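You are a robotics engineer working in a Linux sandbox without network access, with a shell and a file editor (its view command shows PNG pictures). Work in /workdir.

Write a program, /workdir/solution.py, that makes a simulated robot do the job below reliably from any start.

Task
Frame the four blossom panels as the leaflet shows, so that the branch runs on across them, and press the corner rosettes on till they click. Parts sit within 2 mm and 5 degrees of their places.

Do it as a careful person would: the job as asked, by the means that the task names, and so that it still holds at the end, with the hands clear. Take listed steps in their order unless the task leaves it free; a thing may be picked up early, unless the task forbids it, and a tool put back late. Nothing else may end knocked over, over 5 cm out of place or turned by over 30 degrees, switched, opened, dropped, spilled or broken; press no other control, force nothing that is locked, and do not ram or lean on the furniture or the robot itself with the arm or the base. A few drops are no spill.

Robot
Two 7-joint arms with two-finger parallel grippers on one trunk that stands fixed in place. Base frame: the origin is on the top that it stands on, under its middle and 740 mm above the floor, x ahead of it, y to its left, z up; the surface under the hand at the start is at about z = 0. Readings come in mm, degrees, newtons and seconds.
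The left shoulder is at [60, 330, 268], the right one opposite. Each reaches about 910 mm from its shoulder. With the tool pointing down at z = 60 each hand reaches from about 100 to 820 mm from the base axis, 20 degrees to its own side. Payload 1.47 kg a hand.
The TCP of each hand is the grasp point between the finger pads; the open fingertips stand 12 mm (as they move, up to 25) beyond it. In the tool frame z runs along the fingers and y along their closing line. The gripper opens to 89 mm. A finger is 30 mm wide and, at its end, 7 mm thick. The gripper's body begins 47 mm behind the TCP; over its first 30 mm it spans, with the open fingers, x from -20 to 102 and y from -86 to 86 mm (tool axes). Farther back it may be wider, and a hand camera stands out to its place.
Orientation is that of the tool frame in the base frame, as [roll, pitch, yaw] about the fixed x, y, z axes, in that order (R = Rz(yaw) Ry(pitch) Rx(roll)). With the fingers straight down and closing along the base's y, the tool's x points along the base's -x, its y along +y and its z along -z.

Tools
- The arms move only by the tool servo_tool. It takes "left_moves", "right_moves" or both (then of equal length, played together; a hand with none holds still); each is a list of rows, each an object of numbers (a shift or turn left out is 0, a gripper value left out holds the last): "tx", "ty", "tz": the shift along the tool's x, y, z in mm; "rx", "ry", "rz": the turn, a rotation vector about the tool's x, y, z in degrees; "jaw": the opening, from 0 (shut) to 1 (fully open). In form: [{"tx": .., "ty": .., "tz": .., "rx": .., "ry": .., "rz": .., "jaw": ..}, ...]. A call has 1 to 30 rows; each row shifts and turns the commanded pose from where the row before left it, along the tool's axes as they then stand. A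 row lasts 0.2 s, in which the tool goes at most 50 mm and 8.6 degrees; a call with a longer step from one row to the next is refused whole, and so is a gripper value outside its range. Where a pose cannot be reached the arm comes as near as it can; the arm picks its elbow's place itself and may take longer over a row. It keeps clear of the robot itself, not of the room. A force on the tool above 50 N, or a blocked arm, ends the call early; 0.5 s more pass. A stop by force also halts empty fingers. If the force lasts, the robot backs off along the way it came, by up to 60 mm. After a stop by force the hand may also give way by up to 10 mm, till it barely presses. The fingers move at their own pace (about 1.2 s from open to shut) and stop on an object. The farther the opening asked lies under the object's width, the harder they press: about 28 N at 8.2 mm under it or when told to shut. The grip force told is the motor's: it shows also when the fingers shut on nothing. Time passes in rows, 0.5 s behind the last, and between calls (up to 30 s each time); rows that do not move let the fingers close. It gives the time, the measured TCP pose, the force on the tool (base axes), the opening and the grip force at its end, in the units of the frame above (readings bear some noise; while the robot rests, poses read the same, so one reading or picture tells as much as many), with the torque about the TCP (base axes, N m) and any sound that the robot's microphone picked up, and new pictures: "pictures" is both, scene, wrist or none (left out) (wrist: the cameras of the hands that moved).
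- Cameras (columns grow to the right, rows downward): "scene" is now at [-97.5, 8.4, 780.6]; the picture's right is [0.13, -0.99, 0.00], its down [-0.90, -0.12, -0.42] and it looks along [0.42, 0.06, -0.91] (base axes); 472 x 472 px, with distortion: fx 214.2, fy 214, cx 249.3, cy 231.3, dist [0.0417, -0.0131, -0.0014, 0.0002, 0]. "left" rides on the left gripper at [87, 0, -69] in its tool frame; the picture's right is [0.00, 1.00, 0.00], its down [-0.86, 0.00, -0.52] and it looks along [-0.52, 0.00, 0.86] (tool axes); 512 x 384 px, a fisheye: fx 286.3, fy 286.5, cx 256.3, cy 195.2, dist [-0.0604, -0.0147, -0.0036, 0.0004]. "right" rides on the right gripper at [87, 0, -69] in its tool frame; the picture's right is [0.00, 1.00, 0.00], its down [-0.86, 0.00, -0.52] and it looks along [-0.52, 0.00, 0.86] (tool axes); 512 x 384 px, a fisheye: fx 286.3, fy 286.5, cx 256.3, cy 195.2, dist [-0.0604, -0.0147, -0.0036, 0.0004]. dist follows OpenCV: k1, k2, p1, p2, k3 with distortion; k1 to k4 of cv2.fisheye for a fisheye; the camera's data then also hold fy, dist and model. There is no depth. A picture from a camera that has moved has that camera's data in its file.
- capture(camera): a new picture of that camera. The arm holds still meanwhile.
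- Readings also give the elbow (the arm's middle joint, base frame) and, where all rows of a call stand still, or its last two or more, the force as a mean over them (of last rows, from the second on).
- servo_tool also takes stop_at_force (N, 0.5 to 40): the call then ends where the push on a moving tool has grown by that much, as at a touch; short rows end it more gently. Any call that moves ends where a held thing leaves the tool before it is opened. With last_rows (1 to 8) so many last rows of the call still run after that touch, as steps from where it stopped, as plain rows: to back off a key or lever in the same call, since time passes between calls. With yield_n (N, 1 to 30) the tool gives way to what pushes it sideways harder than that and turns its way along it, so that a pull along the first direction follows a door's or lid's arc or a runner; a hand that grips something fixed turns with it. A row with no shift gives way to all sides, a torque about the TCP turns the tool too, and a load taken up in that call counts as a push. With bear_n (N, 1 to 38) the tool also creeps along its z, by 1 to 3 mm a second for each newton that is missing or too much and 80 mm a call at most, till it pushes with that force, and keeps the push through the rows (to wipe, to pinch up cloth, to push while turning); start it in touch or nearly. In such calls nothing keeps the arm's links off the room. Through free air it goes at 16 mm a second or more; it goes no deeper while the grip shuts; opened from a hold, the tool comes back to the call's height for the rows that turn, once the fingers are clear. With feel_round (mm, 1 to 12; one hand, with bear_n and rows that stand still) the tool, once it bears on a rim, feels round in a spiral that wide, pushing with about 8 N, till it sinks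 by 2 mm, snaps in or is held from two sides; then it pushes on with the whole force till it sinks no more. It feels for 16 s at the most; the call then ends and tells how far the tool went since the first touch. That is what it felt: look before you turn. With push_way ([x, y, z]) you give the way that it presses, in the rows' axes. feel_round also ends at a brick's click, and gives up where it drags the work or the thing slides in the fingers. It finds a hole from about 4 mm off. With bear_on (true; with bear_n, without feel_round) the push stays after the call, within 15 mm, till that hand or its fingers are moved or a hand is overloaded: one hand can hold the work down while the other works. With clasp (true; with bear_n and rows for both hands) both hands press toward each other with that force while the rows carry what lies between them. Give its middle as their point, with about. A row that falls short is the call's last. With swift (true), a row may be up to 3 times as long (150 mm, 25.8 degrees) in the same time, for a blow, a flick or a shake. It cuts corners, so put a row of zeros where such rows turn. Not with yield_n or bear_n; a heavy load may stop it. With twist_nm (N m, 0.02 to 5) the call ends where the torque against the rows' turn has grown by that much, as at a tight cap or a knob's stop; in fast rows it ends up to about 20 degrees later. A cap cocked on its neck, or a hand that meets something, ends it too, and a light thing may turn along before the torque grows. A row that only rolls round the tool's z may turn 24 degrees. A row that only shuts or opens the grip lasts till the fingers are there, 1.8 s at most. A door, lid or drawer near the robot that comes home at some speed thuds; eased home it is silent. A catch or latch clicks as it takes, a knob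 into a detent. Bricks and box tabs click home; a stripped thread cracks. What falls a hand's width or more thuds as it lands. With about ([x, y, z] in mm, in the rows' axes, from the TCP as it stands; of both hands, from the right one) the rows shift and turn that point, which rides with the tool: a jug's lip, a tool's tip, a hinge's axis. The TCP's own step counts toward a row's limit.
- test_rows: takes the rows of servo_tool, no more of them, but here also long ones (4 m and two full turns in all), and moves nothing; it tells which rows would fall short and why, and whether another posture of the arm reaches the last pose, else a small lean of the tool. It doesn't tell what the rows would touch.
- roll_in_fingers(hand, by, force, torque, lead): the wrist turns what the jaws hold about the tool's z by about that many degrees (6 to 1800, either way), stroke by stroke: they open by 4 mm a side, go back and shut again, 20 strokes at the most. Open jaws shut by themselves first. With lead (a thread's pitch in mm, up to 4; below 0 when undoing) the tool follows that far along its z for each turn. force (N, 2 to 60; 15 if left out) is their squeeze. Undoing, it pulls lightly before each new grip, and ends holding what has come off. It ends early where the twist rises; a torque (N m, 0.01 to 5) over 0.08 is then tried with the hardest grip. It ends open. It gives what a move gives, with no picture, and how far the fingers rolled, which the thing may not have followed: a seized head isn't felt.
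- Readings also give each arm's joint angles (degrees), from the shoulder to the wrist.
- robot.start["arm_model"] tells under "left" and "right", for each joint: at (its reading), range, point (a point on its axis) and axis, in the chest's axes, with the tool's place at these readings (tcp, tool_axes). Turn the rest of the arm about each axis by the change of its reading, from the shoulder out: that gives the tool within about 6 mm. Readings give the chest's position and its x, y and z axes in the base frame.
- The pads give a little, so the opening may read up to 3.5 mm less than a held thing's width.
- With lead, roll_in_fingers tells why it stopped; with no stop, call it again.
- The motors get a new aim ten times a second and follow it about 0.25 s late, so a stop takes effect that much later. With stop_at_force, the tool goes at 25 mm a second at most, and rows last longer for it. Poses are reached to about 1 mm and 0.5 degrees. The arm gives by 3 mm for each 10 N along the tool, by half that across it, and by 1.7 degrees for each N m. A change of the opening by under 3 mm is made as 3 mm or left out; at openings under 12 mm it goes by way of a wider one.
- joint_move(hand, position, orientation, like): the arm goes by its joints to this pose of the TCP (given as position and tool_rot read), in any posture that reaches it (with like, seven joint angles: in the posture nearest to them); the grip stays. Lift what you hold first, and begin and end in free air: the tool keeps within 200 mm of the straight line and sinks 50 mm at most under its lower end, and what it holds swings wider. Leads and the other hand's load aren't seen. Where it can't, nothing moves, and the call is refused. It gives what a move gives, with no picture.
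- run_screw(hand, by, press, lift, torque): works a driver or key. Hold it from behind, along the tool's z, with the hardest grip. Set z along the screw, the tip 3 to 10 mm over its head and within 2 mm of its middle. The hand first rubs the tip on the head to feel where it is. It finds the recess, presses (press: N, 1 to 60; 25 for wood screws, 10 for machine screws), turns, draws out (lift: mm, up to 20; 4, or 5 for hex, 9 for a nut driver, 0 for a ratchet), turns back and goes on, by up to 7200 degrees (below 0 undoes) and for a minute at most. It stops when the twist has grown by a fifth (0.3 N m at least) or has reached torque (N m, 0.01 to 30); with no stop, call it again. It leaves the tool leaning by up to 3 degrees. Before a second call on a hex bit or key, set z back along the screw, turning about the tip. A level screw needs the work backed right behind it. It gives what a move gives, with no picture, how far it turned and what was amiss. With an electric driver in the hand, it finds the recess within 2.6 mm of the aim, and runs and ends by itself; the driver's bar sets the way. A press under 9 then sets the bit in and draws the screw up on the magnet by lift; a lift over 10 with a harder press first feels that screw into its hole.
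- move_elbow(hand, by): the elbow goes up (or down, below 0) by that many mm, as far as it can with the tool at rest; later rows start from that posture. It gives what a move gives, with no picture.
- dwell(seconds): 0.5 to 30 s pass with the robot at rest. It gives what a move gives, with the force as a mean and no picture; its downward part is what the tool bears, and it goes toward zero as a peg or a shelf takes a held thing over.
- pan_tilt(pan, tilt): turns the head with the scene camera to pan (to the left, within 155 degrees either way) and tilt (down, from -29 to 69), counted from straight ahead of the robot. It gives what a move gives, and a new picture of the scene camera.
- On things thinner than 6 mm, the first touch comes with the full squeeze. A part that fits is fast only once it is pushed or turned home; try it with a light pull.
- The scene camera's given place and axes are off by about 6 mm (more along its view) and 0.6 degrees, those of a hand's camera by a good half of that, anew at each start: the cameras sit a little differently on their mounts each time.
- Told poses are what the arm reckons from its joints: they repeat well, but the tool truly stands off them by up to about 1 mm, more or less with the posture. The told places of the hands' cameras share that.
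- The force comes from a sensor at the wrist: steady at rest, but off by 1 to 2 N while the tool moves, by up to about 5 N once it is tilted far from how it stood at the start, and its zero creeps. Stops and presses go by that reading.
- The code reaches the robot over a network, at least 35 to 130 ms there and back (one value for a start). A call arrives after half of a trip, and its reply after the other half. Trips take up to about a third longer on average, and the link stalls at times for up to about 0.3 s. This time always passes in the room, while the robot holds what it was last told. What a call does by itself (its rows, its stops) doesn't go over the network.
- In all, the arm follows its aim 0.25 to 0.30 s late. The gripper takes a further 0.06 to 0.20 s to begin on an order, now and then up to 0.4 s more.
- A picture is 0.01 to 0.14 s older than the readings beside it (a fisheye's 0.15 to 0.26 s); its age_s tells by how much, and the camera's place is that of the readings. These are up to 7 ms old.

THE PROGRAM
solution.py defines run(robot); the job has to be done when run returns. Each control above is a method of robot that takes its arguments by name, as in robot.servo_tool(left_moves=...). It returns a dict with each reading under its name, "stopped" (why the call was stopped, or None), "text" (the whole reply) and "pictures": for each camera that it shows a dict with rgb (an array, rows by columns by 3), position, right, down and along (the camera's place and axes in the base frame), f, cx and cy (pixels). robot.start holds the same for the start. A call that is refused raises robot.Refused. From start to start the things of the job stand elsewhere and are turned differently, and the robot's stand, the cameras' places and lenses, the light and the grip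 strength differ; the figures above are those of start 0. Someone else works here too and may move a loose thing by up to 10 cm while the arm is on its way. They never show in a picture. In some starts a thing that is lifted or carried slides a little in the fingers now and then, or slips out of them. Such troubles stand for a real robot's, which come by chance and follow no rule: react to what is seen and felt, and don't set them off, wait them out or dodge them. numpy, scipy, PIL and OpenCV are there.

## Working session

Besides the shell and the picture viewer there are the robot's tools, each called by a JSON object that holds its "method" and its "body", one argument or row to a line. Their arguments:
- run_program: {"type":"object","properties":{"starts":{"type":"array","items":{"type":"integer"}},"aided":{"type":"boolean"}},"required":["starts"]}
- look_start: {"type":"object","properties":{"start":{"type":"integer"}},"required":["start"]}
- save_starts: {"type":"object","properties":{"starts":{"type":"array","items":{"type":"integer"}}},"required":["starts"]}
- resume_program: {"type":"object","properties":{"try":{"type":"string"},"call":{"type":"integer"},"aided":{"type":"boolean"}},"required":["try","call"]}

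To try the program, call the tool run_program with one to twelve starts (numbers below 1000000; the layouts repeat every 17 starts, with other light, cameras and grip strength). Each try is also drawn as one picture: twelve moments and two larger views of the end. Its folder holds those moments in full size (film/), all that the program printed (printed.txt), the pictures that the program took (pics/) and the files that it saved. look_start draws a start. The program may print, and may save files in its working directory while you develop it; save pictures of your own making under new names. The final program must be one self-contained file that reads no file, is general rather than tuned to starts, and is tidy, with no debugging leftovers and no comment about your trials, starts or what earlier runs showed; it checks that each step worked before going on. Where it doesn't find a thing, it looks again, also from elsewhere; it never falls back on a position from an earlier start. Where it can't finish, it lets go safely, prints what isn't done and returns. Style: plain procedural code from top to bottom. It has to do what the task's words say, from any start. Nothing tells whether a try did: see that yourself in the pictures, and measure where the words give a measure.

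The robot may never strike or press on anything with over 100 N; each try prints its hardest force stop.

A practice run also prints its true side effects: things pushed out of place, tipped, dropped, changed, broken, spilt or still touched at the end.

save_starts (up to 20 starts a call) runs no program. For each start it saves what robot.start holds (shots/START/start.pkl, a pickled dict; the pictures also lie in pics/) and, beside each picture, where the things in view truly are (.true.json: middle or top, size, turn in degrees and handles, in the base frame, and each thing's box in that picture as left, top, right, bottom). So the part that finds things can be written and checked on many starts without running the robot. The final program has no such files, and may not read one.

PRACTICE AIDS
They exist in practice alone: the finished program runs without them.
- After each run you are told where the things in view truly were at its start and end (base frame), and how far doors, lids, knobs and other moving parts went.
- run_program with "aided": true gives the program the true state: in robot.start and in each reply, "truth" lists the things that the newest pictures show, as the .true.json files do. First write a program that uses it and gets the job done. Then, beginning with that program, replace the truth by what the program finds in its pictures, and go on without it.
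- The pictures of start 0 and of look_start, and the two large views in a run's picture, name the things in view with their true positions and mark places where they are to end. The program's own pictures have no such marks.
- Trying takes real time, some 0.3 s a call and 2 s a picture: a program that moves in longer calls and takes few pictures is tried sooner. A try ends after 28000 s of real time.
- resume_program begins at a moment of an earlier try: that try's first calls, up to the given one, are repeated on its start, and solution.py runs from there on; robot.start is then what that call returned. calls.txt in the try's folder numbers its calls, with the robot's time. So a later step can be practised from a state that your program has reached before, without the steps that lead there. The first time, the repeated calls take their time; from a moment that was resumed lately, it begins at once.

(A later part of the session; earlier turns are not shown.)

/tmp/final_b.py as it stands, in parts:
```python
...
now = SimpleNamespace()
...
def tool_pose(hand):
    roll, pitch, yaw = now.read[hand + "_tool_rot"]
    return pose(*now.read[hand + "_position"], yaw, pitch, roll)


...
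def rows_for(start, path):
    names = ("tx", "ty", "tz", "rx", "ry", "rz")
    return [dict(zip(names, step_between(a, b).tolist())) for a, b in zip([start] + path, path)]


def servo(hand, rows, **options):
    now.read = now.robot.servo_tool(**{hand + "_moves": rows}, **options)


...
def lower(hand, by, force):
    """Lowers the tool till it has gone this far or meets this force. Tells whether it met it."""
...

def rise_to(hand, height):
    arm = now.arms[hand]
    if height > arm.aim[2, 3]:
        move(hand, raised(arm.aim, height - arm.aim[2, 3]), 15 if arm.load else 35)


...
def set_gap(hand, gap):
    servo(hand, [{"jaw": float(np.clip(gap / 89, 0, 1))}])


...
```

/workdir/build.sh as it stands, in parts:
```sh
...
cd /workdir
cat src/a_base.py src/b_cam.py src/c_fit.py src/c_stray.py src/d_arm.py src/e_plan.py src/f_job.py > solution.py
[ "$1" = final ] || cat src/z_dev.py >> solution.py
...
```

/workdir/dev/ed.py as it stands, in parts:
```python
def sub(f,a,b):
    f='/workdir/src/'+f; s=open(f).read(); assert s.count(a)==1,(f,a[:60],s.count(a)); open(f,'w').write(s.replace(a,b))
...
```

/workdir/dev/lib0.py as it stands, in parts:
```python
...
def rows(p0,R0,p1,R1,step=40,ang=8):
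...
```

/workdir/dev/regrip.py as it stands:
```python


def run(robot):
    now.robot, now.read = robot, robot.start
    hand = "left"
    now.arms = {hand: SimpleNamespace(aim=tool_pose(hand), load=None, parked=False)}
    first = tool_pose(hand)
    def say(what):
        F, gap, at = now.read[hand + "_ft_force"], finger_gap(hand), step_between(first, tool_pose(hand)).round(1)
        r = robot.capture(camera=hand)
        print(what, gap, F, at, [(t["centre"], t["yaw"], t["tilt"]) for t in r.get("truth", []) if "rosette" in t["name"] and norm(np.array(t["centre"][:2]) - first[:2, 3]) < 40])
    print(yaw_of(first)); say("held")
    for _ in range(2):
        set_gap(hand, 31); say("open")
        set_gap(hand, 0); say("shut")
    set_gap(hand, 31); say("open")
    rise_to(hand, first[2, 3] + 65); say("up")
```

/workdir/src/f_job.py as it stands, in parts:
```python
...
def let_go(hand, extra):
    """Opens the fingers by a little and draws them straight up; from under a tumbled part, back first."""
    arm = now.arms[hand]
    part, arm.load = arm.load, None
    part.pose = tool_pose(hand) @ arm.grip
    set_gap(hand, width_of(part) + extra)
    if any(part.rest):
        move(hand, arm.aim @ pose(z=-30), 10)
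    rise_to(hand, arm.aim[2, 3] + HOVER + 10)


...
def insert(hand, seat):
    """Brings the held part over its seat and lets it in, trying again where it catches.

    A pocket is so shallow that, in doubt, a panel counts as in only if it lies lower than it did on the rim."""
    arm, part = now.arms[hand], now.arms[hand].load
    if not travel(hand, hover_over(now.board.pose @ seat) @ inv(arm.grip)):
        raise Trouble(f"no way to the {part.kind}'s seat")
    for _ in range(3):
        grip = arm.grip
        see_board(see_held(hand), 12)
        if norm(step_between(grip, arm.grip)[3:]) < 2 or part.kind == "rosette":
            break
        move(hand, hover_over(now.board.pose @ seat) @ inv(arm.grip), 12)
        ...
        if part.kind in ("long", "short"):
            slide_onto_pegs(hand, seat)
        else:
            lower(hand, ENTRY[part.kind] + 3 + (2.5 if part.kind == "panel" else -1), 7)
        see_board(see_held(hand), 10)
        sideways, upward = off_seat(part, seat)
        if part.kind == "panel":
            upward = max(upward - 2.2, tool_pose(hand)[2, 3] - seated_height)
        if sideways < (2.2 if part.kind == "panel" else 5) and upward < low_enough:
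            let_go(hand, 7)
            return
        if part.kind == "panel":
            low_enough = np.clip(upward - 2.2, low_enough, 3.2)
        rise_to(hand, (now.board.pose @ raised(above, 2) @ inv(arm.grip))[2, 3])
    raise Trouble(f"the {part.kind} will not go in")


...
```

{"method": "resume_program", "body": {
  "try": "066_start252",
  "call": 542,
  "aided": true
}}

```text
start 252: the program ran to its end; ended at 814 s after 13 calls; force stops 0; side effects: none; picture: runs/070_start252/film.png
truly, at the start (base frame, mm): frame back board middle [357.0, 242.0, 20.0], turned 116.0 degrees; white blossom panel middle [211.0, -124.0, 9.0], turned -158.0 degrees; pink blossom panel middle [245.0, 39.0, 9.0], turned -139.0 degrees; red blossom panel middle [377.0, -127.0, 9.0], turned 31.0 degrees; blue blossom panel middle [76.0, 140.0, 9.0], turned -23.0 degrees; long gilt moulding middle [578.0, 284.0, 10.0], turned -50.0 degrees; short gilt moulding middle [761.0, 499.0, 10.0], turned -73.0 degrees; long gilt moulding middle [558.0, 400.0, 10.0], turned 142.0 degrees; short gilt moulding middle [700.0, 376.0, 10.0], turned -57.0 degrees; corner rosette middle [302.0, -291.0, 8.0], turned 56.0 degrees; corner rosette middle [45.0, -125.0, 8.0], turned 105.0 degrees; corner rosette middle [76.0, -53.0, 8.0], turned -77.0 degrees; corner rosette middle [137.0, -2.0, 8.0], turned 173.0 degrees; leaflet middle [650.0, -13.0, 133.0], turned -135.0 degrees
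truly, at the end (base frame, mm): frame back board middle [358.0, 242.0, 20.0], turned 116.0 degrees; white blossom panel middle [317.0, 326.0, 18.0], turned -64.0 degrees; pink blossom panel middle [344.0, 270.0, 18.0], turned -64.0 degrees; red blossom panel middle [372.0, 215.0, 18.0], turned -64.0 degrees; blue blossom panel middle [396.0, 158.0, 18.0], turned -64.0 degrees; long gilt moulding middle [437.0, 281.0, 22.0], turned -64.0 degrees; short gilt moulding middle [299.0, 363.0, 22.0], turned -154.0 degrees; long gilt moulding middle [278.0, 203.0, 22.0], turned 116.0 degrees; short gilt moulding middle [416.0, 122.0, 22.0], turned 26.0 degrees; corner rosette middle [338.0, 83.0, 40.0], turned 115.0 degrees; corner rosette middle [45.0, -125.0, 8.0], turned 105.0 degrees; corner rosette middle [76.0, -53.0, 8.0], turned -77.0 degrees; corner rosette middle [495.0, 161.0, 41.0], turned -107.0 degrees; leaflet middle [650.0, -13.0, 133.0], turned -135.0 degrees
-41.20000000000001
held 24.8 [2.1, 0.8, 0.6] [-0. -0.  0. -0. -0. -0.] [([495.0, 161.0, 43.0], -109.0, 1)]
open 30.4 [-0.5, 1.1, 0.0] [-0.2  0.6  0.5 -0.  -0.  -0. ] [([495.0, 161.0, 41.0], -103.0, 0)]
shut 24.8 [0.2, 1.6, 0.5] [-0.2  0.4  0.5 -0.  -0.  -0. ] [([495.0, 161.0, 41.0], -108.0, 0)]
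open 30.4 [-0.1, 1.1, 0.1] [-0.2  0.4  0.6 -0.  -0.  -0. ] [([495.0, 161.0, 41.0], -107.0, 0)]
shut 24.8 [-0.1, 1.2, 0.2] [-0.1  0.3  0.5 -0.  -0.  -0. ] [([495.0, 161.0, 41.0], -107.0, 0)]
open 30.4 [-0.3, 1.3, 0.3] [-0.1  0.3  0.6 -0.  -0.  -0. ] [([495.0, 161.0, 41.0], -107.0, 0)]
up 30.4 [0.0, 0.8, 0.1] [  0.2  -0.2 -64.7  -0.   -0.   -0. ] [([495.0, 161.0, 41.0], -107.0, 0)]
```

```bash
cd /workdir; python3 - <<'E'
s=open('dev/regrip.py').read()
a=s.index('    for _ in range(2)'); b=s.index('    set_gap(hand, 31); say("open")\n    rise')
s=s[:a]+'''    servo(hand, [{}] * 3, bear_n=6, push_way=(-first[2, :3]).tolist()); say("down")
    now.arms[hand].aim = tool_pose(hand)
'''+s[b:]
open('dev/regrip2.py','w').write(s)
E
cat /tmp/final_b.py dev/regrip2.py > solution.py
```

```text
(no output)
```

{"method": "resume_program", "body": {
  "try": "066_start247",
  "call": 512,
  "aided": true
}}

```text
start 247: the program ran to its end; ended at 701 s after 7 calls; force stops 0; side effects: none; picture: runs/071_start247/film.png
truly, at the start (base frame, mm): frame back board middle [336.0, 272.0, 20.0], turned 91.0 degrees; white blossom panel middle [551.0, -98.0, 9.0], turned -61.0 degrees; pink blossom panel middle [266.0, -17.0, 9.0], turned 64.0 degrees; red blossom panel middle [509.0, 30.0, 9.0], turned 85.0 degrees; blue blossom panel middle [372.0, -170.0, 9.0], turned -32.0 degrees; long gilt moulding middle [309.0, 457.0, 10.0], turned 2.0 degrees; short gilt moulding middle [306.0, 582.0, 10.0], turned 1.0 degrees; long gilt moulding middle [312.0, 515.0, 10.0], turned 1.0 degrees; short gilt moulding middle [274.0, 703.0, 10.0], turned -134.0 degrees; corner rosette middle [89.0, -96.0, 8.0], turned -76.0 degrees; corner rosette middle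 [239.0, -124.0, 8.0], turned 40.0 degrees; corner rosette middle [267.0, -181.0, 8.0], turned -14.0 degrees; corner rosette middle [141.0, -190.0, 8.0], turned -42.0 degrees; leaflet middle [612.0, 323.0, 133.0], turned -92.0 degrees
truly, at the end (base frame, mm): frame back board middle [336.0, 269.0, 20.0], turned 91.0 degrees; white blossom panel middle [335.0, 362.0, 18.0], turned -89.0 degrees; pink blossom panel middle [336.0, 300.0, 18.0], turned -89.0 degrees; red blossom panel middle [337.0, 239.0, 18.0], turned -89.0 degrees; blue blossom panel middle [335.0, 176.0, 18.0], turned -90.0 degrees; long gilt moulding middle [424.0, 270.0, 22.0], turned -89.0 degrees; short gilt moulding middle [337.0, 135.0, 22.0], turned 1.0 degrees; long gilt moulding middle [248.0, 268.0, 22.0], turned 91.0 degrees; short gilt moulding middle [335.0, 404.0, 22.0], turned -179.0 degrees; corner rosette middle [247.0, 402.0, 41.0], turned -2.0 degrees; corner rosette middle [422.0, 404.0, 40.0], turned 136.0 degrees; corner rosette middle [426.0, 136.0, 40.0], turned 47.0 degrees; corner rosette middle [250.0, 134.0, 40.0], turned -133.0 degrees; leaflet middle [612.0, 323.0, 133.0], turned -92.0 degrees
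22.800000000000004
held 24.4 [-0.8, 0.2, 0.0] [-0.  0.  0. -0.  0. -0.] [([247.0, 402.0, 44.0], 1.0, 1)]
down 24.4 [-2.4, 0.1, 3.4] [ 0.5 -0.6  2.9 -0.   0.  -0. ] [([247.0, 402.0, 41.0], 1.0, 2)]
open 30.4 [-0.6, 0.1, 0.1] [ 1.2  0.2  3.2 -0.   0.  -0. ] [([247.0, 402.0, 41.0], -2.0, 0)]
up 30.4 [-0.7, 0.0, 0.3] [-12.8   0.7 -63.4  -0.    0.3   0. ] [([247.0, 402.0, 41.0], -2.0, 0)]
```

{"method": "resume_program", "body": {
  "try": "066_start252",
  "call": 542,
  "aided": true
}}

```text
start 252: the program ran to its end; ended at 810 s after 7 calls; force stops 0; side effects: none; picture: runs/072_start252/film.png
truly, at the start (base frame, mm): frame back board middle [357.0, 242.0, 20.0], turned 116.0 degrees; white blossom panel middle [211.0, -124.0, 9.0], turned -158.0 degrees; pink blossom panel middle [245.0, 39.0, 9.0], turned -139.0 degrees; red blossom panel middle [377.0, -127.0, 9.0], turned 31.0 degrees; blue blossom panel middle [76.0, 140.0, 9.0], turned -23.0 degrees; long gilt moulding middle [578.0, 284.0, 10.0], turned -50.0 degrees; short gilt moulding middle [761.0, 499.0, 10.0], turned -73.0 degrees; long gilt moulding middle [558.0, 400.0, 10.0], turned 142.0 degrees; short gilt moulding middle [700.0, 376.0, 10.0], turned -57.0 degrees; corner rosette middle [302.0, -291.0, 8.0], turned 56.0 degrees; corner rosette middle [45.0, -125.0, 8.0], turned 105.0 degrees; corner rosette middle [76.0, -53.0, 8.0], turned -77.0 degrees; corner rosette middle [137.0, -2.0, 8.0], turned 173.0 degrees; leaflet middle [650.0, -13.0, 133.0], turned -135.0 degrees
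truly, at the end (base frame, mm): frame back board middle [358.0, 242.0, 20.0], turned 116.0 degrees; white blossom panel middle [317.0, 326.0, 18.0], turned -64.0 degrees; pink blossom panel middle [344.0, 270.0, 18.0], turned -64.0 degrees; red blossom panel middle [372.0, 215.0, 18.0], turned -64.0 degrees; blue blossom panel middle [396.0, 158.0, 18.0], turned -64.0 degrees; long gilt moulding middle [437.0, 282.0, 22.0], turned -64.0 degrees; short gilt moulding middle [299.0, 363.0, 22.0], turned -154.0 degrees; long gilt moulding middle [278.0, 203.0, 22.0], turned 116.0 degrees; short gilt moulding middle [417.0, 122.0, 22.0], turned 27.0 degrees; corner rosette middle [338.0, 83.0, 40.0], turned 115.0 degrees; corner rosette middle [45.0, -125.0, 8.0], turned 105.0 degrees; corner rosette middle [76.0, -53.0, 8.0], turned -77.0 degrees; corner rosette middle [495.0, 161.0, 41.0], turned -108.0 degrees; leaflet middle [650.0, -13.0, 133.0], turned -135.0 degrees
-41.20000000000001
held 24.8 [2.1, 0.8, 0.6] [-0. -0.  0. -0. -0. -0.] [([495.0, 161.0, 43.0], -109.0, 1)]
down 24.8 [-0.1, 2.3, 7.9] [ 0.2 -0.1  2.1 -0.  -0.  -0. ] [([495.0, 161.0, 41.0], -109.0, 1)]
open 30.4 [-0.5, 0.8, 0.1] [ 0.2 -0.1  1.9 -0.1 -0.1  0. ] [([495.0, 161.0, 41.0], -108.0, 0)]
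up 30.4 [-0.5, 0.7, -0.5] [  0.2   0.2 -61.9  -0.1   0.   -0. ] [([495.0, 161.0, 41.0], -108.0, 0)]
```

```bash
cd /workdir; export PYTHONPATH=dev:$PYTHONPATH OMP_NUM_THREADS=1
python3 - <<'E'
from ed import *
sub('d_arm.py','''def rise_to(hand, height):''','''def bear_down(hand, force, rows=()):
    """Lets the tool bear on what is under it with this force and then, still bearing, go through these rows."""
    arm = now.arms[hand]
    servo(hand, [{}, {}, {}, *rows], bear_n=force, push_way=(-arm.aim[2, :3]).tolist())
    arm.aim = tool_pose(hand)


def rise_to(hand, height):''')
sub('f_job.py','''    arm = now.arms[hand]
    arm.tried.append(path[0])
    lower(hand, 18, 4)
    servo(hand, [{}] * 3 + rows_for(path[0], path[1:]), bear_n=8, push_way=(-path[0][2, :3]).tolist())
    arm.aim = tool_pose(hand)
''','''    now.arms[hand].tried.append(path[0])
    lower(hand, 18, 4)
    bear_down(hand, 8, rows_for(path[0], path[1:]))
''')
sub('f_job.py','''upward < low_enough:
            let_go(hand, 7)''','''upward < low_enough:
            if part.kind == "rosette":
                bear_down(hand, 6)
            let_go(hand, 7)''')
sub('f_job.py','''a panel counts as in only if it lies lower than it did on the rim."""''','''a panel counts as in only if it lies lower than it did on the rim.
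    A rosette is eased right down before it is let go, as it would twist in dropping."""''')
E
./build.sh final; cp solution.py /tmp/final_c.py; diff /tmp/final_b.py solution.py; awk 'length>120' solution.py | wc -l
```

```text
1038a1039,1045
> def bear_down(hand, force, rows=()):
>     """Lets the tool bear on what is under it with this force and then, still bearing, go through these rows."""
>     arm = now.arms[hand]
>     servo(hand, [{}, {}, {}, *rows], bear_n=force, push_way=(-arm.aim[2, :3]).tolist())
>     arm.aim = tool_pose(hand)
> 
> 
1603c1610,1611
<     A pocket is so shallow that, in doubt, a panel counts as in only if it lies lower than it did on the rim."""
---
>     A pocket is so shallow that, in doubt, a panel counts as in only if it lies lower than it did on the rim.
>     A rosette is eased right down before it is let go, as it would twist in dropping."""
1629a1638,1639
>             if part.kind == "rosette":
>                 bear_down(hand, 6)
1652,1653c1662
<     arm = now.arms[hand]
<     arm.tried.append(path[0])
---
>     now.arms[hand].tried.append(path[0])
1655,1656c1664
<     servo(hand, [{}] * 3 + rows_for(path[0], path[1:]), bear_n=8, push_way=(-path[0][2, :3]).tolist())
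<     arm.aim = tool_pose(hand)
---
>     bear_down(hand, 8, rows_for(path[0], path[1:]))
0
```

{"method": "run_program", "body": {
  "starts": [264,269,257,258,259,260,261,262,263,265,266,267]
}}

```text
start 264: the program ran to its end; ended at 717 s after 490 calls; force stops 0; side effects: none; picture: runs/073_start264/film.png
truly, at the start (base frame, mm): frame back board middle [336.0, 272.0, 20.0], turned 91.0 degrees; white blossom panel middle [551.0, -98.0, 9.0], turned -61.0 degrees; pink blossom panel middle [266.0, -17.0, 9.0], turned 64.0 degrees; red blossom panel middle [509.0, 30.0, 9.0], turned 85.0 degrees; blue blossom panel middle [372.0, -170.0, 9.0], turned -32.0 degrees; long gilt moulding middle [309.0, 457.0, 10.0], turned 2.0 degrees; short gilt moulding middle [306.0, 582.0, 10.0], turned 1.0 degrees; long gilt moulding middle [312.0, 515.0, 10.0], turned 1.0 degrees; short gilt moulding middle [274.0, 703.0, 10.0], turned -134.0 degrees; corner rosette middle [89.0, -96.0, 8.0], turned -76.0 degrees; corner rosette middle [239.0, -124.0, 8.0], turned 40.0 degrees; corner rosette middle [267.0, -181.0, 8.0], turned -14.0 degrees; corner rosette middle [141.0, -190.0, 8.0], turned -42.0 degrees; leaflet middle [612.0, 323.0, 133.0], turned -92.0 degrees
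truly, at the end (base frame, mm): frame back board middle [336.0, 272.0, 20.0], turned 91.0 degrees; white blossom panel middle [334.0, 365.0, 18.0], turned -89.0 degrees; pink blossom panel middle [335.0, 303.0, 18.0], turned -89.0 degrees; red blossom panel middle [337.0, 242.0, 18.0], turned -89.0 degrees; blue blossom panel middle [335.0, 179.0, 18.0], turned -89.0 degrees; long gilt moulding middle [424.0, 273.0, 22.0], turned -89.0 degrees; short gilt moulding middle [338.0, 138.0, 22.0], turned 1.0 degrees; long gilt moulding middle [248.0, 270.0, 22.0], turned 91.0 degrees; short gilt moulding middle [334.0, 406.0, 22.0], turned -179.0 degrees; corner rosette middle [246.0, 405.0, 40.0], turned 1.0 degrees; corner rosette middle [422.0, 407.0, 40.0], turned 135.0 degrees; corner rosette middle [426.0, 139.0, 40.0], turned 45.0 degrees; corner rosette middle [250.0, 137.0, 40.0], turned -132.0 degrees

start 269: the program ran to its end; ended at 1141 s after 780 calls; force stops 0; side effects: none; picture: runs/073_start269/film.png
truly, at the start (base frame, mm): frame back board middle [357.0, 242.0, 20.0], turned 116.0 degrees; white blossom panel middle [211.0, -124.0, 9.0], turned -158.0 degrees; pink blossom panel middle [245.0, 39.0, 9.0], turned -139.0 degrees; red blossom panel middle [377.0, -127.0, 9.0], turned 31.0 degrees; blue blossom panel middle [76.0, 140.0, 9.0], turned -23.0 degrees; long gilt moulding middle [578.0, 284.0, 10.0], turned -50.0 degrees; short gilt moulding middle [761.0, 499.0, 10.0], turned -73.0 degrees; long gilt moulding middle [558.0, 400.0, 10.0], turned 142.0 degrees; short gilt moulding middle [700.0, 376.0, 10.0], turned -57.0 degrees; corner rosette middle [302.0, -291.0, 8.0], turned 56.0 degrees; corner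 rosette middle [45.0, -125.0, 8.0], turned 105.0 degrees; corner rosette middle [76.0, -53.0, 8.0], turned -77.0 degrees; corner rosette middle [137.0, -2.0, 8.0], turned 173.0 degrees; leaflet middle [650.0, -13.0, 133.0], turned -135.0 degrees
truly, at the end (base frame, mm): frame back board middle [356.0, 241.0, 20.0], turned 116.0 degrees; white blossom panel middle [315.0, 324.0, 18.0], turned -64.0 degrees; pink blossom panel middle [342.0, 268.0, 18.0], turned -64.0 degrees; red blossom panel middle [370.0, 213.0, 18.0], turned -64.0 degrees; blue blossom panel middle [395.0, 156.0, 18.0], turned -64.0 degrees; long gilt moulding middle [435.0, 280.0, 22.0], turned -63.0 degrees; short gilt moulding middle [296.0, 361.0, 22.0], turned -153.0 degrees; long gilt moulding middle [277.0, 201.0, 22.0], turned 117.0 degrees; short gilt moulding middle [416.0, 120.0, 22.0], turned 26.0 degrees; corner rosette middle [337.0, 82.0, 40.0], turned 161.0 degrees; corner rosette middle [375.0, 400.0, 40.0], turned -152.0 degrees; corner rosette middle [217.0, 322.0, 40.0], turned 163.0 degrees; corner rosette middle [494.0, 160.0, 40.0], turned 161.0 degrees
Trouble: stopped in row 5 (left hand): the held thing left the tool; the commanded pose is now the measured one
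Trouble: stopped in row 4 (left hand): the held thing left the tool; the commanded pose is now the measured one
Trouble: stopped in row 6 (left hand): the held thing left the tool; the commanded pose is now the measured one

start 257: the program ran to its end; ended at 726 s after 560 calls; force stops 0; side effects: none; picture: runs/073_start257/film.png
truly, at the start (base frame, mm): frame back board middle [341.0, 110.0, 20.0], turned 26.0 degrees; white blossom panel middle [394.0, -420.0, 9.0], turned -143.0 degrees; pink blossom panel middle [253.0, -101.0, 9.0], turned -87.0 degrees; red blossom panel middle [559.0, -193.0, 9.0], turned 75.0 degrees; blue blossom panel middle [349.0, -191.0, 9.0], turned -100.0 degrees; long gilt moulding middle [338.0, 309.0, 10.0], turned 2.0 degrees; short gilt moulding middle [380.0, 416.0, 10.0], turned 0.0 degrees; long gilt moulding middle [409.0, 369.0, 10.0], turned -1.0 degrees; short gilt moulding middle [409.0, 509.0, 10.0], turned -179.0 degrees; corner rosette middle [224.0, -221.0, 8.0], turned 158.0 degrees; corner rosette middle [360.0, -281.0, 8.0], turned -87.0 degrees; corner rosette middle [139.0, -256.0, 8.0], turned 124.0 degrees; corner rosette middle [526.0, -298.0, 8.0], turned 87.0 degrees; leaflet middle [659.0, 88.0, 133.0], turned -92.0 degrees
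truly, at the end (base frame, mm): frame back board middle [341.0, 108.0, 20.0], turned 26.0 degrees; white blossom panel middle [425.0, 149.0, 18.0], turned -154.0 degrees; pink blossom panel middle [369.0, 122.0, 18.0], turned -154.0 degrees; red blossom panel middle [313.0, 95.0, 18.0], turned -154.0 degrees; blue blossom panel middle [256.0, 70.0, 18.0], turned -154.0 degrees; long gilt moulding middle [380.0, 29.0, 22.0], turned 26.0 degrees; short gilt moulding middle [462.0, 167.0, 22.0], turned -64.0 degrees; long gilt moulding middle [302.0, 188.0, 22.0], turned 26.0 degrees; short gilt moulding middle [220.0, 50.0, 22.0], turned 116.0 degrees; corner rosette middle [259.0, -29.0, 40.0], turned -153.0 degrees; corner rosette middle [182.0, 129.0, 40.0], turned -19.0 degrees; corner rosette middle [423.0, 246.0, 40.0], turned 70.0 degrees; corner rosette middle [500.0, 88.0, 40.0], turned 116.0 degrees

start 258: the program ran to its end; ended at 1024 s after 660 calls; force stops 0; side effects: none; picture: runs/073_start258/film.png
truly, at the start (base frame, mm): frame back board middle [331.0, -13.0, 20.0], turned -14.0 degrees; white blossom panel middle [477.0, -487.0, 9.0], turned -111.0 degrees; pink blossom panel middle [250.0, -224.0, 9.0], turned -62.0 degrees; red blossom panel middle [425.0, -218.0, 9.0], turned 87.0 degrees; blue blossom panel middle [526.0, -329.0, 9.0], turned 129.0 degrees; long gilt moulding middle [341.0, 179.0, 10.0], turned -3.0 degrees; short gilt moulding middle [385.0, 464.0, 10.0], turned -17.0 degrees; long gilt moulding middle [297.0, 254.0, 10.0], turned 8.0 degrees; short gilt moulding middle [394.0, 349.0, 10.0], turned 8.0 degrees; corner rosette middle [282.0, -312.0, 8.0], turned -149.0 degrees; corner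 rosette middle [408.0, -291.0, 8.0], turned 89.0 degrees; corner rosette middle [600.0, -229.0, 8.0], turned -73.0 degrees; corner rosette middle [349.0, -346.0, 8.0], turned -58.0 degrees; leaflet middle [663.0, 58.0, 133.0], turned -90.0 degrees
truly, at the end (base frame, mm): frame back board middle [331.0, -13.0, 20.0], turned -14.0 degrees; white blossom panel middle [240.0, 10.0, 18.0], turned -14.0 degrees; pink blossom panel middle [301.0, -6.0, 18.0], turned -14.0 degrees; red blossom panel middle [360.0, -20.0, 18.0], turned -14.0 degrees; blue blossom panel middle [421.0, -38.0, 18.0], turned -14.0 degrees; long gilt moulding middle [310.0, -99.0, 22.0], turned -14.0 degrees; short gilt moulding middle [200.0, 20.0, 22.0], turned -104.0 degrees; long gilt moulding middle [352.0, 73.0, 22.0], turned 166.0 degrees; short gilt moulding middle [461.0, -46.0, 22.0], turned -104.0 degrees; corner rosette middle [179.0, -66.0, 40.0], turned -148.0 degrees; corner rosette middle [482.0, 40.0, 40.0], turned 121.0 degrees; corner rosette middle [222.0, 105.0, 40.0], turned -14.0 degrees; corner rosette middle [439.0, -131.0, 40.0], turned -58.0 degrees
Trouble: stopped in row 11 (right hand): the held thing left the tool; the commanded pose is now the measured one

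start 259: the program ran to its end; ended at 794 s after 595 calls; force stops 0; side effects: none; picture: runs/073_start259/film.png
truly, at the start (base frame, mm): frame back board middle [284.0, -49.0, 20.0], turned -1.0 degrees; white blossom panel middle [650.0, -335.0, 9.0], turned -147.0 degrees; pink blossom panel middle [169.0, -242.0, 9.0], turned -176.0 degrees; red blossom panel middle [286.0, -576.0, 9.0], turned -104.0 degrees; blue blossom panel middle [92.0, -539.0, 9.0], turned 147.0 degrees; long gilt moulding middle [401.0, 115.0, 10.0], turned 1.0 degrees; short gilt moulding middle [404.0, 258.0, 10.0], turned 4.0 degrees; long gilt moulding middle [379.0, 164.0, 10.0], turned -2.0 degrees; short gilt moulding middle [348.0, 380.0, 10.0], turned -3.0 degrees; corner rosette middle [348.0, -206.0, 8.0], turned -88.0 degrees; corner rosette middle [337.0, -466.0, 8.0], turned -90.0 degrees; corner rosette middle [135.0, -412.0, 8.0], turned 130.0 degrees; corner rosette middle [351.0, -291.0, 8.0], turned 53.0 degrees; leaflet middle [667.0, -20.0, 133.0], turned -92.0 degrees
truly, at the end (base frame, mm): frame back board middle [284.0, -49.0, 20.0], turned 0.0 degrees; white blossom panel middle [377.0, -49.0, 18.0], turned 180.0 degrees; pink blossom panel middle [314.0, -49.0, 18.0], turned 180.0 degrees; red blossom panel middle [253.0, -49.0, 18.0], turned 179.0 degrees; blue blossom panel middle [191.0, -45.0, 18.0], turned 180.0 degrees; long gilt moulding middle [285.0, 39.0, 22.0], turned 0.0 degrees; short gilt moulding middle [418.0, -49.0, 22.0], turned -91.0 degrees; long gilt moulding middle [283.0, -137.0, 22.0], turned -1.0 degrees; short gilt moulding middle [149.0, -47.0, 22.0], turned -91.0 degrees; corner rosette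 middle [419.0, 38.0, 40.0], turned -47.0 degrees; corner rosette middle [149.0, -136.0, 40.0], turned -1.0 degrees; corner rosette middle [417.0, -138.0, 40.0], turned -135.0 degrees; corner rosette middle [151.0, 40.0, 40.0], turned 89.0 degrees

start 260: the program ran to its end; ended at 1719 s after 1106 calls; force stops 0; side effects: none; picture: runs/073_start260/film.png
truly, at the start (base frame, mm): frame back board middle [365.0, 200.0, 20.0], turned -175.0 degrees; white blossom panel middle [615.0, -208.0, 9.0], turned 96.0 degrees; pink blossom panel middle [285.0, -39.0, 9.0], turned -160.0 degrees; red blossom panel middle [534.0, -98.0, 9.0], turned 94.0 degrees; blue blossom panel middle [487.0, -381.0, 9.0], turned 95.0 degrees; long gilt moulding middle [406.0, 528.0, 10.0], turned -6.0 degrees; short gilt moulding middle [366.0, 425.0, 10.0], turned -2.0 degrees; long gilt moulding middle [356.0, 360.0, 10.0], turned -2.0 degrees; short gilt moulding middle [397.0, 469.0, 10.0], turned 0.0 degrees; corner rosette middle [203.0, -300.0, 8.0], turned 91.0 degrees; corner rosette middle [340.0, -227.0, 8.0], turned 11.0 degrees; corner rosette middle [207.0, -119.0, 8.0], turned 35.0 degrees; corner rosette middle [229.0, -186.0, 8.0], turned 45.0 degrees; leaflet middle [666.0, 169.0, 133.0], turned -90.0 degrees
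truly, at the end (base frame, mm): frame back board middle [365.0, 199.0, 20.0], turned -175.0 degrees; white blossom panel middle [457.0, 207.0, 18.0], turned -175.0 degrees; pink blossom panel middle [395.0, 202.0, 18.0], turned -175.0 degrees; red blossom panel middle [334.0, 196.0, 18.0], turned -175.0 degrees; blue blossom panel middle [272.0, 193.0, 18.0], turned -175.0 degrees; long gilt moulding middle [357.0, 286.0, 22.0], turned 5.0 degrees; short gilt moulding middle [498.0, 210.0, 22.0], turned -85.0 degrees; long gilt moulding middle [372.0, 111.0, 22.0], turned 5.0 degrees; short gilt moulding middle [231.0, 187.0, 22.0], turned -85.0 degrees; corner rosette middle [505.0, 122.0, 40.0], turned 139.0 degrees; corner rosette middle [239.0, 100.0, 41.0], turned 48.0 degrees; corner rosette middle [491.0, 298.0, 40.0], turned 93.0 degrees; corner rosette middle [224.0, 275.0, 40.0], turned -84.0 degrees
Trouble: the panel is not where it was
Trouble: stopped in row 7 (right hand): the held thing left the tool; the commanded pose is now the measured one
Trouble: stopped in row 22 (right hand): the held thing left the tool; the commanded pose is now the measured one
Trouble: stopped in row 11 (left hand): the held thing left the tool; the commanded pose is now the measured one
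Trouble: stopped in row 5 (left hand): the held thing left the tool; the commanded pose is now the measured one

start 261: the program ran to its end; ended at 1326 s after 857 calls; force stops 0; side effects: none; picture: runs/073_start261/film.png
truly, at the start (base frame, mm): frame back board middle [396.0, 244.0, 20.0], turned -2.0 degrees; white blossom panel middle [401.0, -122.0, 9.0], turned -32.0 degrees; pink blossom panel middle [562.0, -208.0, 9.0], turned -169.0 degrees; red blossom panel middle [364.0, 62.0, 9.0], turned -128.0 degrees; blue blossom panel middle [149.0, -43.0, 9.0], turned -92.0 degrees; long gilt moulding middle [255.0, 402.0, 10.0], turned 0.0 degrees; short gilt moulding middle [388.0, 517.0, 10.0], turned 0.0 degrees; long gilt moulding middle [267.0, 455.0, 10.0], turned -4.0 degrees; short gilt moulding middle [304.0, 576.0, 10.0], turned -175.0 degrees; corner rosette middle [179.0, 115.0, 8.0], turned 110.0 degrees; corner rosette middle [281.0, -276.0, 8.0], turned 16.0 degrees; corner rosette middle [218.0, -280.0, 8.0], turned -7.0 degrees; corner rosette middle [187.0, -200.0, 8.0], turned 3.0 degrees; leaflet middle [669.0, 219.0, 133.0], turned -91.0 degrees
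truly, at the end (base frame, mm): frame back board middle [395.0, 242.0, 20.0], turned -2.0 degrees; white blossom panel middle [488.0, 239.0, 18.0], turned 178.0 degrees; pink blossom panel middle [425.0, 242.0, 18.0], turned 178.0 degrees; red blossom panel middle [364.0, 243.0, 18.0], turned 178.0 degrees; blue blossom panel middle [302.0, 248.0, 18.0], turned 178.0 degrees; long gilt moulding middle [392.0, 154.0, 22.0], turned -2.0 degrees; short gilt moulding middle [529.0, 238.0, 22.0], turned -92.0 degrees; long gilt moulding middle [398.0, 330.0, 22.0], turned -2.0 degrees; short gilt moulding middle [261.0, 246.0, 22.0], turned -92.0 degrees; corner rosette middle [258.0, 159.0, 40.0], turned 88.0 degrees; corner rosette middle [264.0, 335.0, 40.0], turned -1.0 degrees; corner rosette middle [532.0, 326.0, 40.0], turned 44.0 degrees; corner rosette middle [526.0, 150.0, 40.0], turned -1.0 degrees
Trouble: stopped in row 30 (left hand): the held thing left the tool; the commanded pose is now the measured one
Trouble: stopped in row 17 (right hand): the held thing left the tool; the commanded pose is now the measured one
Trouble: stopped in row 5 (left hand): the held thing left the tool; the commanded pose is now the measured one

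start 262: the program ran to its end; ended at 809 s after 592 calls; force stops 0; side effects: none; picture: runs/073_start262/film.png
truly, at the start (base frame, mm): frame back board middle [236.0, -114.0, 20.0], turned 153.0 degrees; white blossom panel middle [668.0, -325.0, 9.0], turned 80.0 degrees; pink blossom panel middle [253.0, -321.0, 9.0], turned -80.0 degrees; red blossom panel middle [458.0, -376.0, 9.0], turned 76.0 degrees; blue blossom panel middle [190.0, -489.0, 9.0], turned 166.0 degrees; long gilt moulding middle [389.0, 90.0, 10.0], turned -8.0 degrees; short gilt moulding middle [357.0, 235.0, 10.0], turned -2.0 degrees; long gilt moulding middle [388.0, 160.0, 10.0], turned 4.0 degrees; short gilt moulding middle [274.0, 385.0, 10.0], turned -134.0 degrees; corner rosette middle [446.0, -286.0, 8.0], turned 33.0 degrees; corner rosette middle [294.0, -480.0, 8.0], turned 82.0 degrees; corner rosette middle [271.0, -403.0, 8.0], turned -9.0 degrees; corner rosette middle [263.0, -543.0, 8.0], turned -142.0 degrees; leaflet middle [659.0, 16.0, 133.0], turned -90.0 degrees
truly, at the end (base frame, mm): frame back board middle [236.0, -115.0, 20.0], turned 153.0 degrees; white blossom panel middle [154.0, -72.0, 18.0], turned -27.0 degrees; pink blossom panel middle [209.0, -101.0, 18.0], turned -27.0 degrees; red blossom panel middle [264.0, -128.0, 18.0], turned -27.0 degrees; blue blossom panel middle [318.0, -159.0, 18.0], turned -27.0 degrees; long gilt moulding middle [277.0, -36.0, 22.0], turned -27.0 degrees; short gilt moulding middle [356.0, -176.0, 22.0], turned -117.0 degrees; long gilt moulding middle [196.0, -194.0, 22.0], turned -27.0 degrees; short gilt moulding middle [117.0, -54.0, 22.0], turned 63.0 degrees; corner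 rosette middle [157.0, 25.0, 40.0], turned 109.0 degrees; corner rosette middle [77.0, -132.0, 40.0], turned 152.0 degrees; corner rosette middle [315.0, -254.0, 40.0], turned 17.0 degrees; corner rosette middle [396.0, -98.0, 40.0], turned -72.0 degrees

start 263: the program ran to its end; ended at 769 s after 545 calls; force stops 0; side effects: none; picture: runs/073_start263/film.png
truly, at the start (base frame, mm): frame back board middle [338.0, -43.0, 20.0], turned -88.0 degrees; white blossom panel middle [513.0, -287.0, 9.0], turned 85.0 degrees; pink blossom panel middle [109.0, -14.0, 9.0], turned 158.0 degrees; red blossom panel middle [499.0, -426.0, 9.0], turned -105.0 degrees; blue blossom panel middle [301.0, -265.0, 9.0], turned 102.0 degrees; long gilt moulding middle [286.0, 207.0, 10.0], turned -1.0 degrees; short gilt moulding middle [352.0, 317.0, 10.0], turned 1.0 degrees; long gilt moulding middle [310.0, 260.0, 10.0], turned 179.0 degrees; short gilt moulding middle [325.0, 455.0, 10.0], turned 136.0 degrees; corner rosette middle [392.0, -383.0, 8.0], turned -94.0 degrees; corner rosette middle [189.0, -214.0, 8.0], turned 127.0 degrees; corner rosette middle [485.0, -172.0, 8.0], turned 25.0 degrees; corner rosette middle [233.0, -416.0, 8.0], turned 162.0 degrees; leaflet middle [621.0, 118.0, 133.0], turned -90.0 degrees
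truly, at the end (base frame, mm): frame back board middle [338.0, -42.0, 20.0], turned -88.0 degrees; white blossom panel middle [335.0, 51.0, 18.0], turned -88.0 degrees; pink blossom panel middle [337.0, -11.0, 18.0], turned -88.0 degrees; red blossom panel middle [340.0, -73.0, 18.0], turned -88.0 degrees; blue blossom panel middle [338.0, -136.0, 18.0], turned -88.0 degrees; long gilt moulding middle [250.0, -45.0, 22.0], turned 92.0 degrees; short gilt moulding middle [342.0, -177.0, 22.0], turned 2.0 degrees; long gilt moulding middle [427.0, -40.0, 22.0], turned 92.0 degrees; short gilt moulding middle [333.0, 91.0, 22.0], turned -178.0 degrees; corner rosette middle [255.0, -179.0, 40.0], turned -42.0 degrees; corner rosette middle [422.0, 94.0, 40.0], turned 91.0 degrees; corner rosette middle [246.0, 89.0, 40.0], turned 92.0 degrees; corner rosette middle [431.0, -173.0, 40.0], turned -133.0 degrees

start 265: the program ran to its end; ended at 907 s after 635 calls; force stops 0; side effects: none; picture: runs/073_start265/film.png
truly, at the start (base frame, mm): frame back board middle [449.0, 140.0, 20.0], turned -140.0 degrees; white blossom panel middle [203.0, -307.0, 9.0], turned -62.0 degrees; pink blossom panel middle [256.0, -100.0, 9.0], turned -42.0 degrees; red blossom panel middle [438.0, -137.0, 9.0], turned -144.0 degrees; blue blossom panel middle [240.0, 326.0, 9.0], turned 162.0 degrees; long gilt moulding middle [556.0, 303.0, 10.0], turned -49.0 degrees; short gilt moulding middle [726.0, 483.0, 10.0], turned 153.0 degrees; long gilt moulding middle [598.0, 355.0, 10.0], turned -42.0 degrees; short gilt moulding middle [647.0, 436.0, 10.0], turned -54.0 degrees; corner rosette middle [195.0, 193.0, 8.0], turned 139.0 degrees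; corner rosette middle [193.0, -53.0, 8.0], turned -13.0 degrees; corner rosette middle [139.0, 72.0, 8.0], turned 21.0 degrees; corner rosette middle [432.0, -234.0, 8.0], turned 90.0 degrees; leaflet middle [705.0, 54.0, 133.0], turned -131.0 degrees
truly, at the end (base frame, mm): frame back board middle [449.0, 140.0, 20.0], turned -140.0 degrees; white blossom panel middle [521.0, 200.0, 18.0], turned -139.0 degrees; pink blossom panel middle [473.0, 159.0, 18.0], turned -140.0 degrees; red blossom panel middle [427.0, 119.0, 18.0], turned -140.0 degrees; blue blossom panel middle [377.0, 81.0, 18.0], turned -140.0 degrees; long gilt moulding middle [393.0, 207.0, 22.0], turned 41.0 degrees; short gilt moulding middle [552.0, 227.0, 22.0], turned 131.0 degrees; long gilt moulding middle [507.0, 73.0, 22.0], turned 40.0 degrees; short gilt moulding middle [348.0, 53.0, 22.0], turned -50.0 degrees; corner rosette middle [494.0, 294.0, 40.0], turned 174.0 degrees; corner rosette middle [290.0, 120.0, 40.0], turned -3.0 degrees; corner rosette middle [609.0, 160.0, 40.0], turned 129.0 degrees; corner rosette middle [405.0, -14.0, 40.0], turned 132.0 degrees
Trouble: the fingers missed the panel

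start 266: the program ran to its end; ended at 809 s after 578 calls; force stops 0; side effects: none; picture: runs/073_start266/film.png
truly, at the start (base frame, mm): frame back board middle [330.0, -33.0, 20.0], turned -93.0 degrees; white blossom panel middle [472.0, -386.0, 9.0], turned -98.0 degrees; pink blossom panel middle [100.0, -189.0, 9.0], turned 105.0 degrees; red blossom panel middle [381.0, -273.0, 9.0], turned -83.0 degrees; blue blossom panel middle [195.0, -329.0, 9.0], turned -66.0 degrees; long gilt moulding middle [340.0, 150.0, 10.0], turned 0.0 degrees; short gilt moulding middle [343.0, 260.0, 10.0], turned 0.0 degrees; long gilt moulding middle [341.0, 205.0, 10.0], turned 5.0 degrees; short gilt moulding middle [139.0, 351.0, 10.0], turned 87.0 degrees; corner rosette middle [393.0, -490.0, 8.0], turned 53.0 degrees; corner rosette middle [306.0, -396.0, 8.0], turned 119.0 degrees; corner rosette middle [625.0, -423.0, 8.0], turned -172.0 degrees; corner rosette middle [530.0, -289.0, 8.0], turned -41.0 degrees; leaflet middle [610.0, -34.0, 133.0], turned -88.0 degrees
truly, at the end (base frame, mm): frame back board middle [330.0, -33.0, 20.0], turned -92.0 degrees; white blossom panel middle [334.0, 60.0, 18.0], turned -92.0 degrees; pink blossom panel middle [331.0, -2.0, 18.0], turned -92.0 degrees; red blossom panel middle [329.0, -64.0, 18.0], turned -92.0 degrees; blue blossom panel middle [324.0, -126.0, 18.0], turned -92.0 degrees; long gilt moulding middle [242.0, -30.0, 22.0], turned 88.0 degrees; short gilt moulding middle [325.0, -167.0, 22.0], turned -2.0 degrees; long gilt moulding middle [418.0, -36.0, 22.0], turned 88.0 degrees; short gilt moulding middle [335.0, 101.0, 22.0], turned 178.0 degrees; corner rosette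 middle [423.0, 97.0, 40.0], turned 134.0 degrees; corner rosette middle [247.0, 104.0, 40.0], turned 179.0 degrees; corner rosette middle [237.0, -163.0, 40.0], turned 179.0 degrees; corner rosette middle [413.0, -170.0, 40.0], turned 42.0 degrees

start 267: the program ran to its end; ended at 890 s after 636 calls; force stops 0; side effects: none; picture: runs/073_start267/film.png
truly, at the start (base frame, mm): frame back board middle [266.0, 99.0, 20.0], turned 32.0 degrees; white blossom panel middle [597.0, -146.0, 9.0], turned 119.0 degrees; pink blossom panel middle [333.0, -168.0, 9.0], turned -139.0 degrees; red blossom panel middle [541.0, -361.0, 9.0], turned 13.0 degrees; blue blossom panel middle [284.0, -416.0, 9.0], turned 108.0 degrees; long gilt moulding middle [391.0, 296.0, 10.0], turned 3.0 degrees; short gilt moulding middle [357.0, 429.0, 10.0], turned -3.0 degrees; long gilt moulding middle [395.0, 365.0, 10.0], turned 5.0 degrees; short gilt moulding middle [394.0, 571.0, 10.0], turned -108.0 degrees; corner rosette middle [532.0, -32.0, 8.0], turned 167.0 degrees; corner rosette middle [174.0, -169.0, 8.0], turned 6.0 degrees; corner rosette middle [365.0, -322.0, 8.0], turned -50.0 degrees; corner rosette middle [287.0, -289.0, 8.0], turned -18.0 degrees; leaflet middle [661.0, 148.0, 133.0], turned -90.0 degrees
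truly, at the end (base frame, mm): frame back board middle [266.0, 99.0, 20.0], turned 32.0 degrees; white blossom panel middle [345.0, 148.0, 18.0], turned -149.0 degrees; pink blossom panel middle [293.0, 115.0, 18.0], turned -148.0 degrees; red blossom panel middle [240.0, 82.0, 18.0], turned -148.0 degrees; blue blossom panel middle [185.0, 53.0, 18.0], turned -148.0 degrees; long gilt moulding middle [312.0, 24.0, 22.0], turned 32.0 degrees; short gilt moulding middle [380.0, 170.0, 22.0], turned -58.0 degrees; long gilt moulding middle [220.0, 174.0, 22.0], turned 32.0 degrees; short gilt moulding middle [152.0, 29.0, 22.0], turned 122.0 degrees; corner rosette middle [334.0, 244.0, 40.0], turned 166.0 degrees; corner rosette middle [426.0, 94.0, 40.0], turned 32.0 degrees; corner rosette middle [106.0, 104.0, 40.0], turned 32.0 degrees; corner rosette middle [198.0, -46.0, 40.0], turned 30.0 degrees
Trouble: the fingers missed the rosette
```

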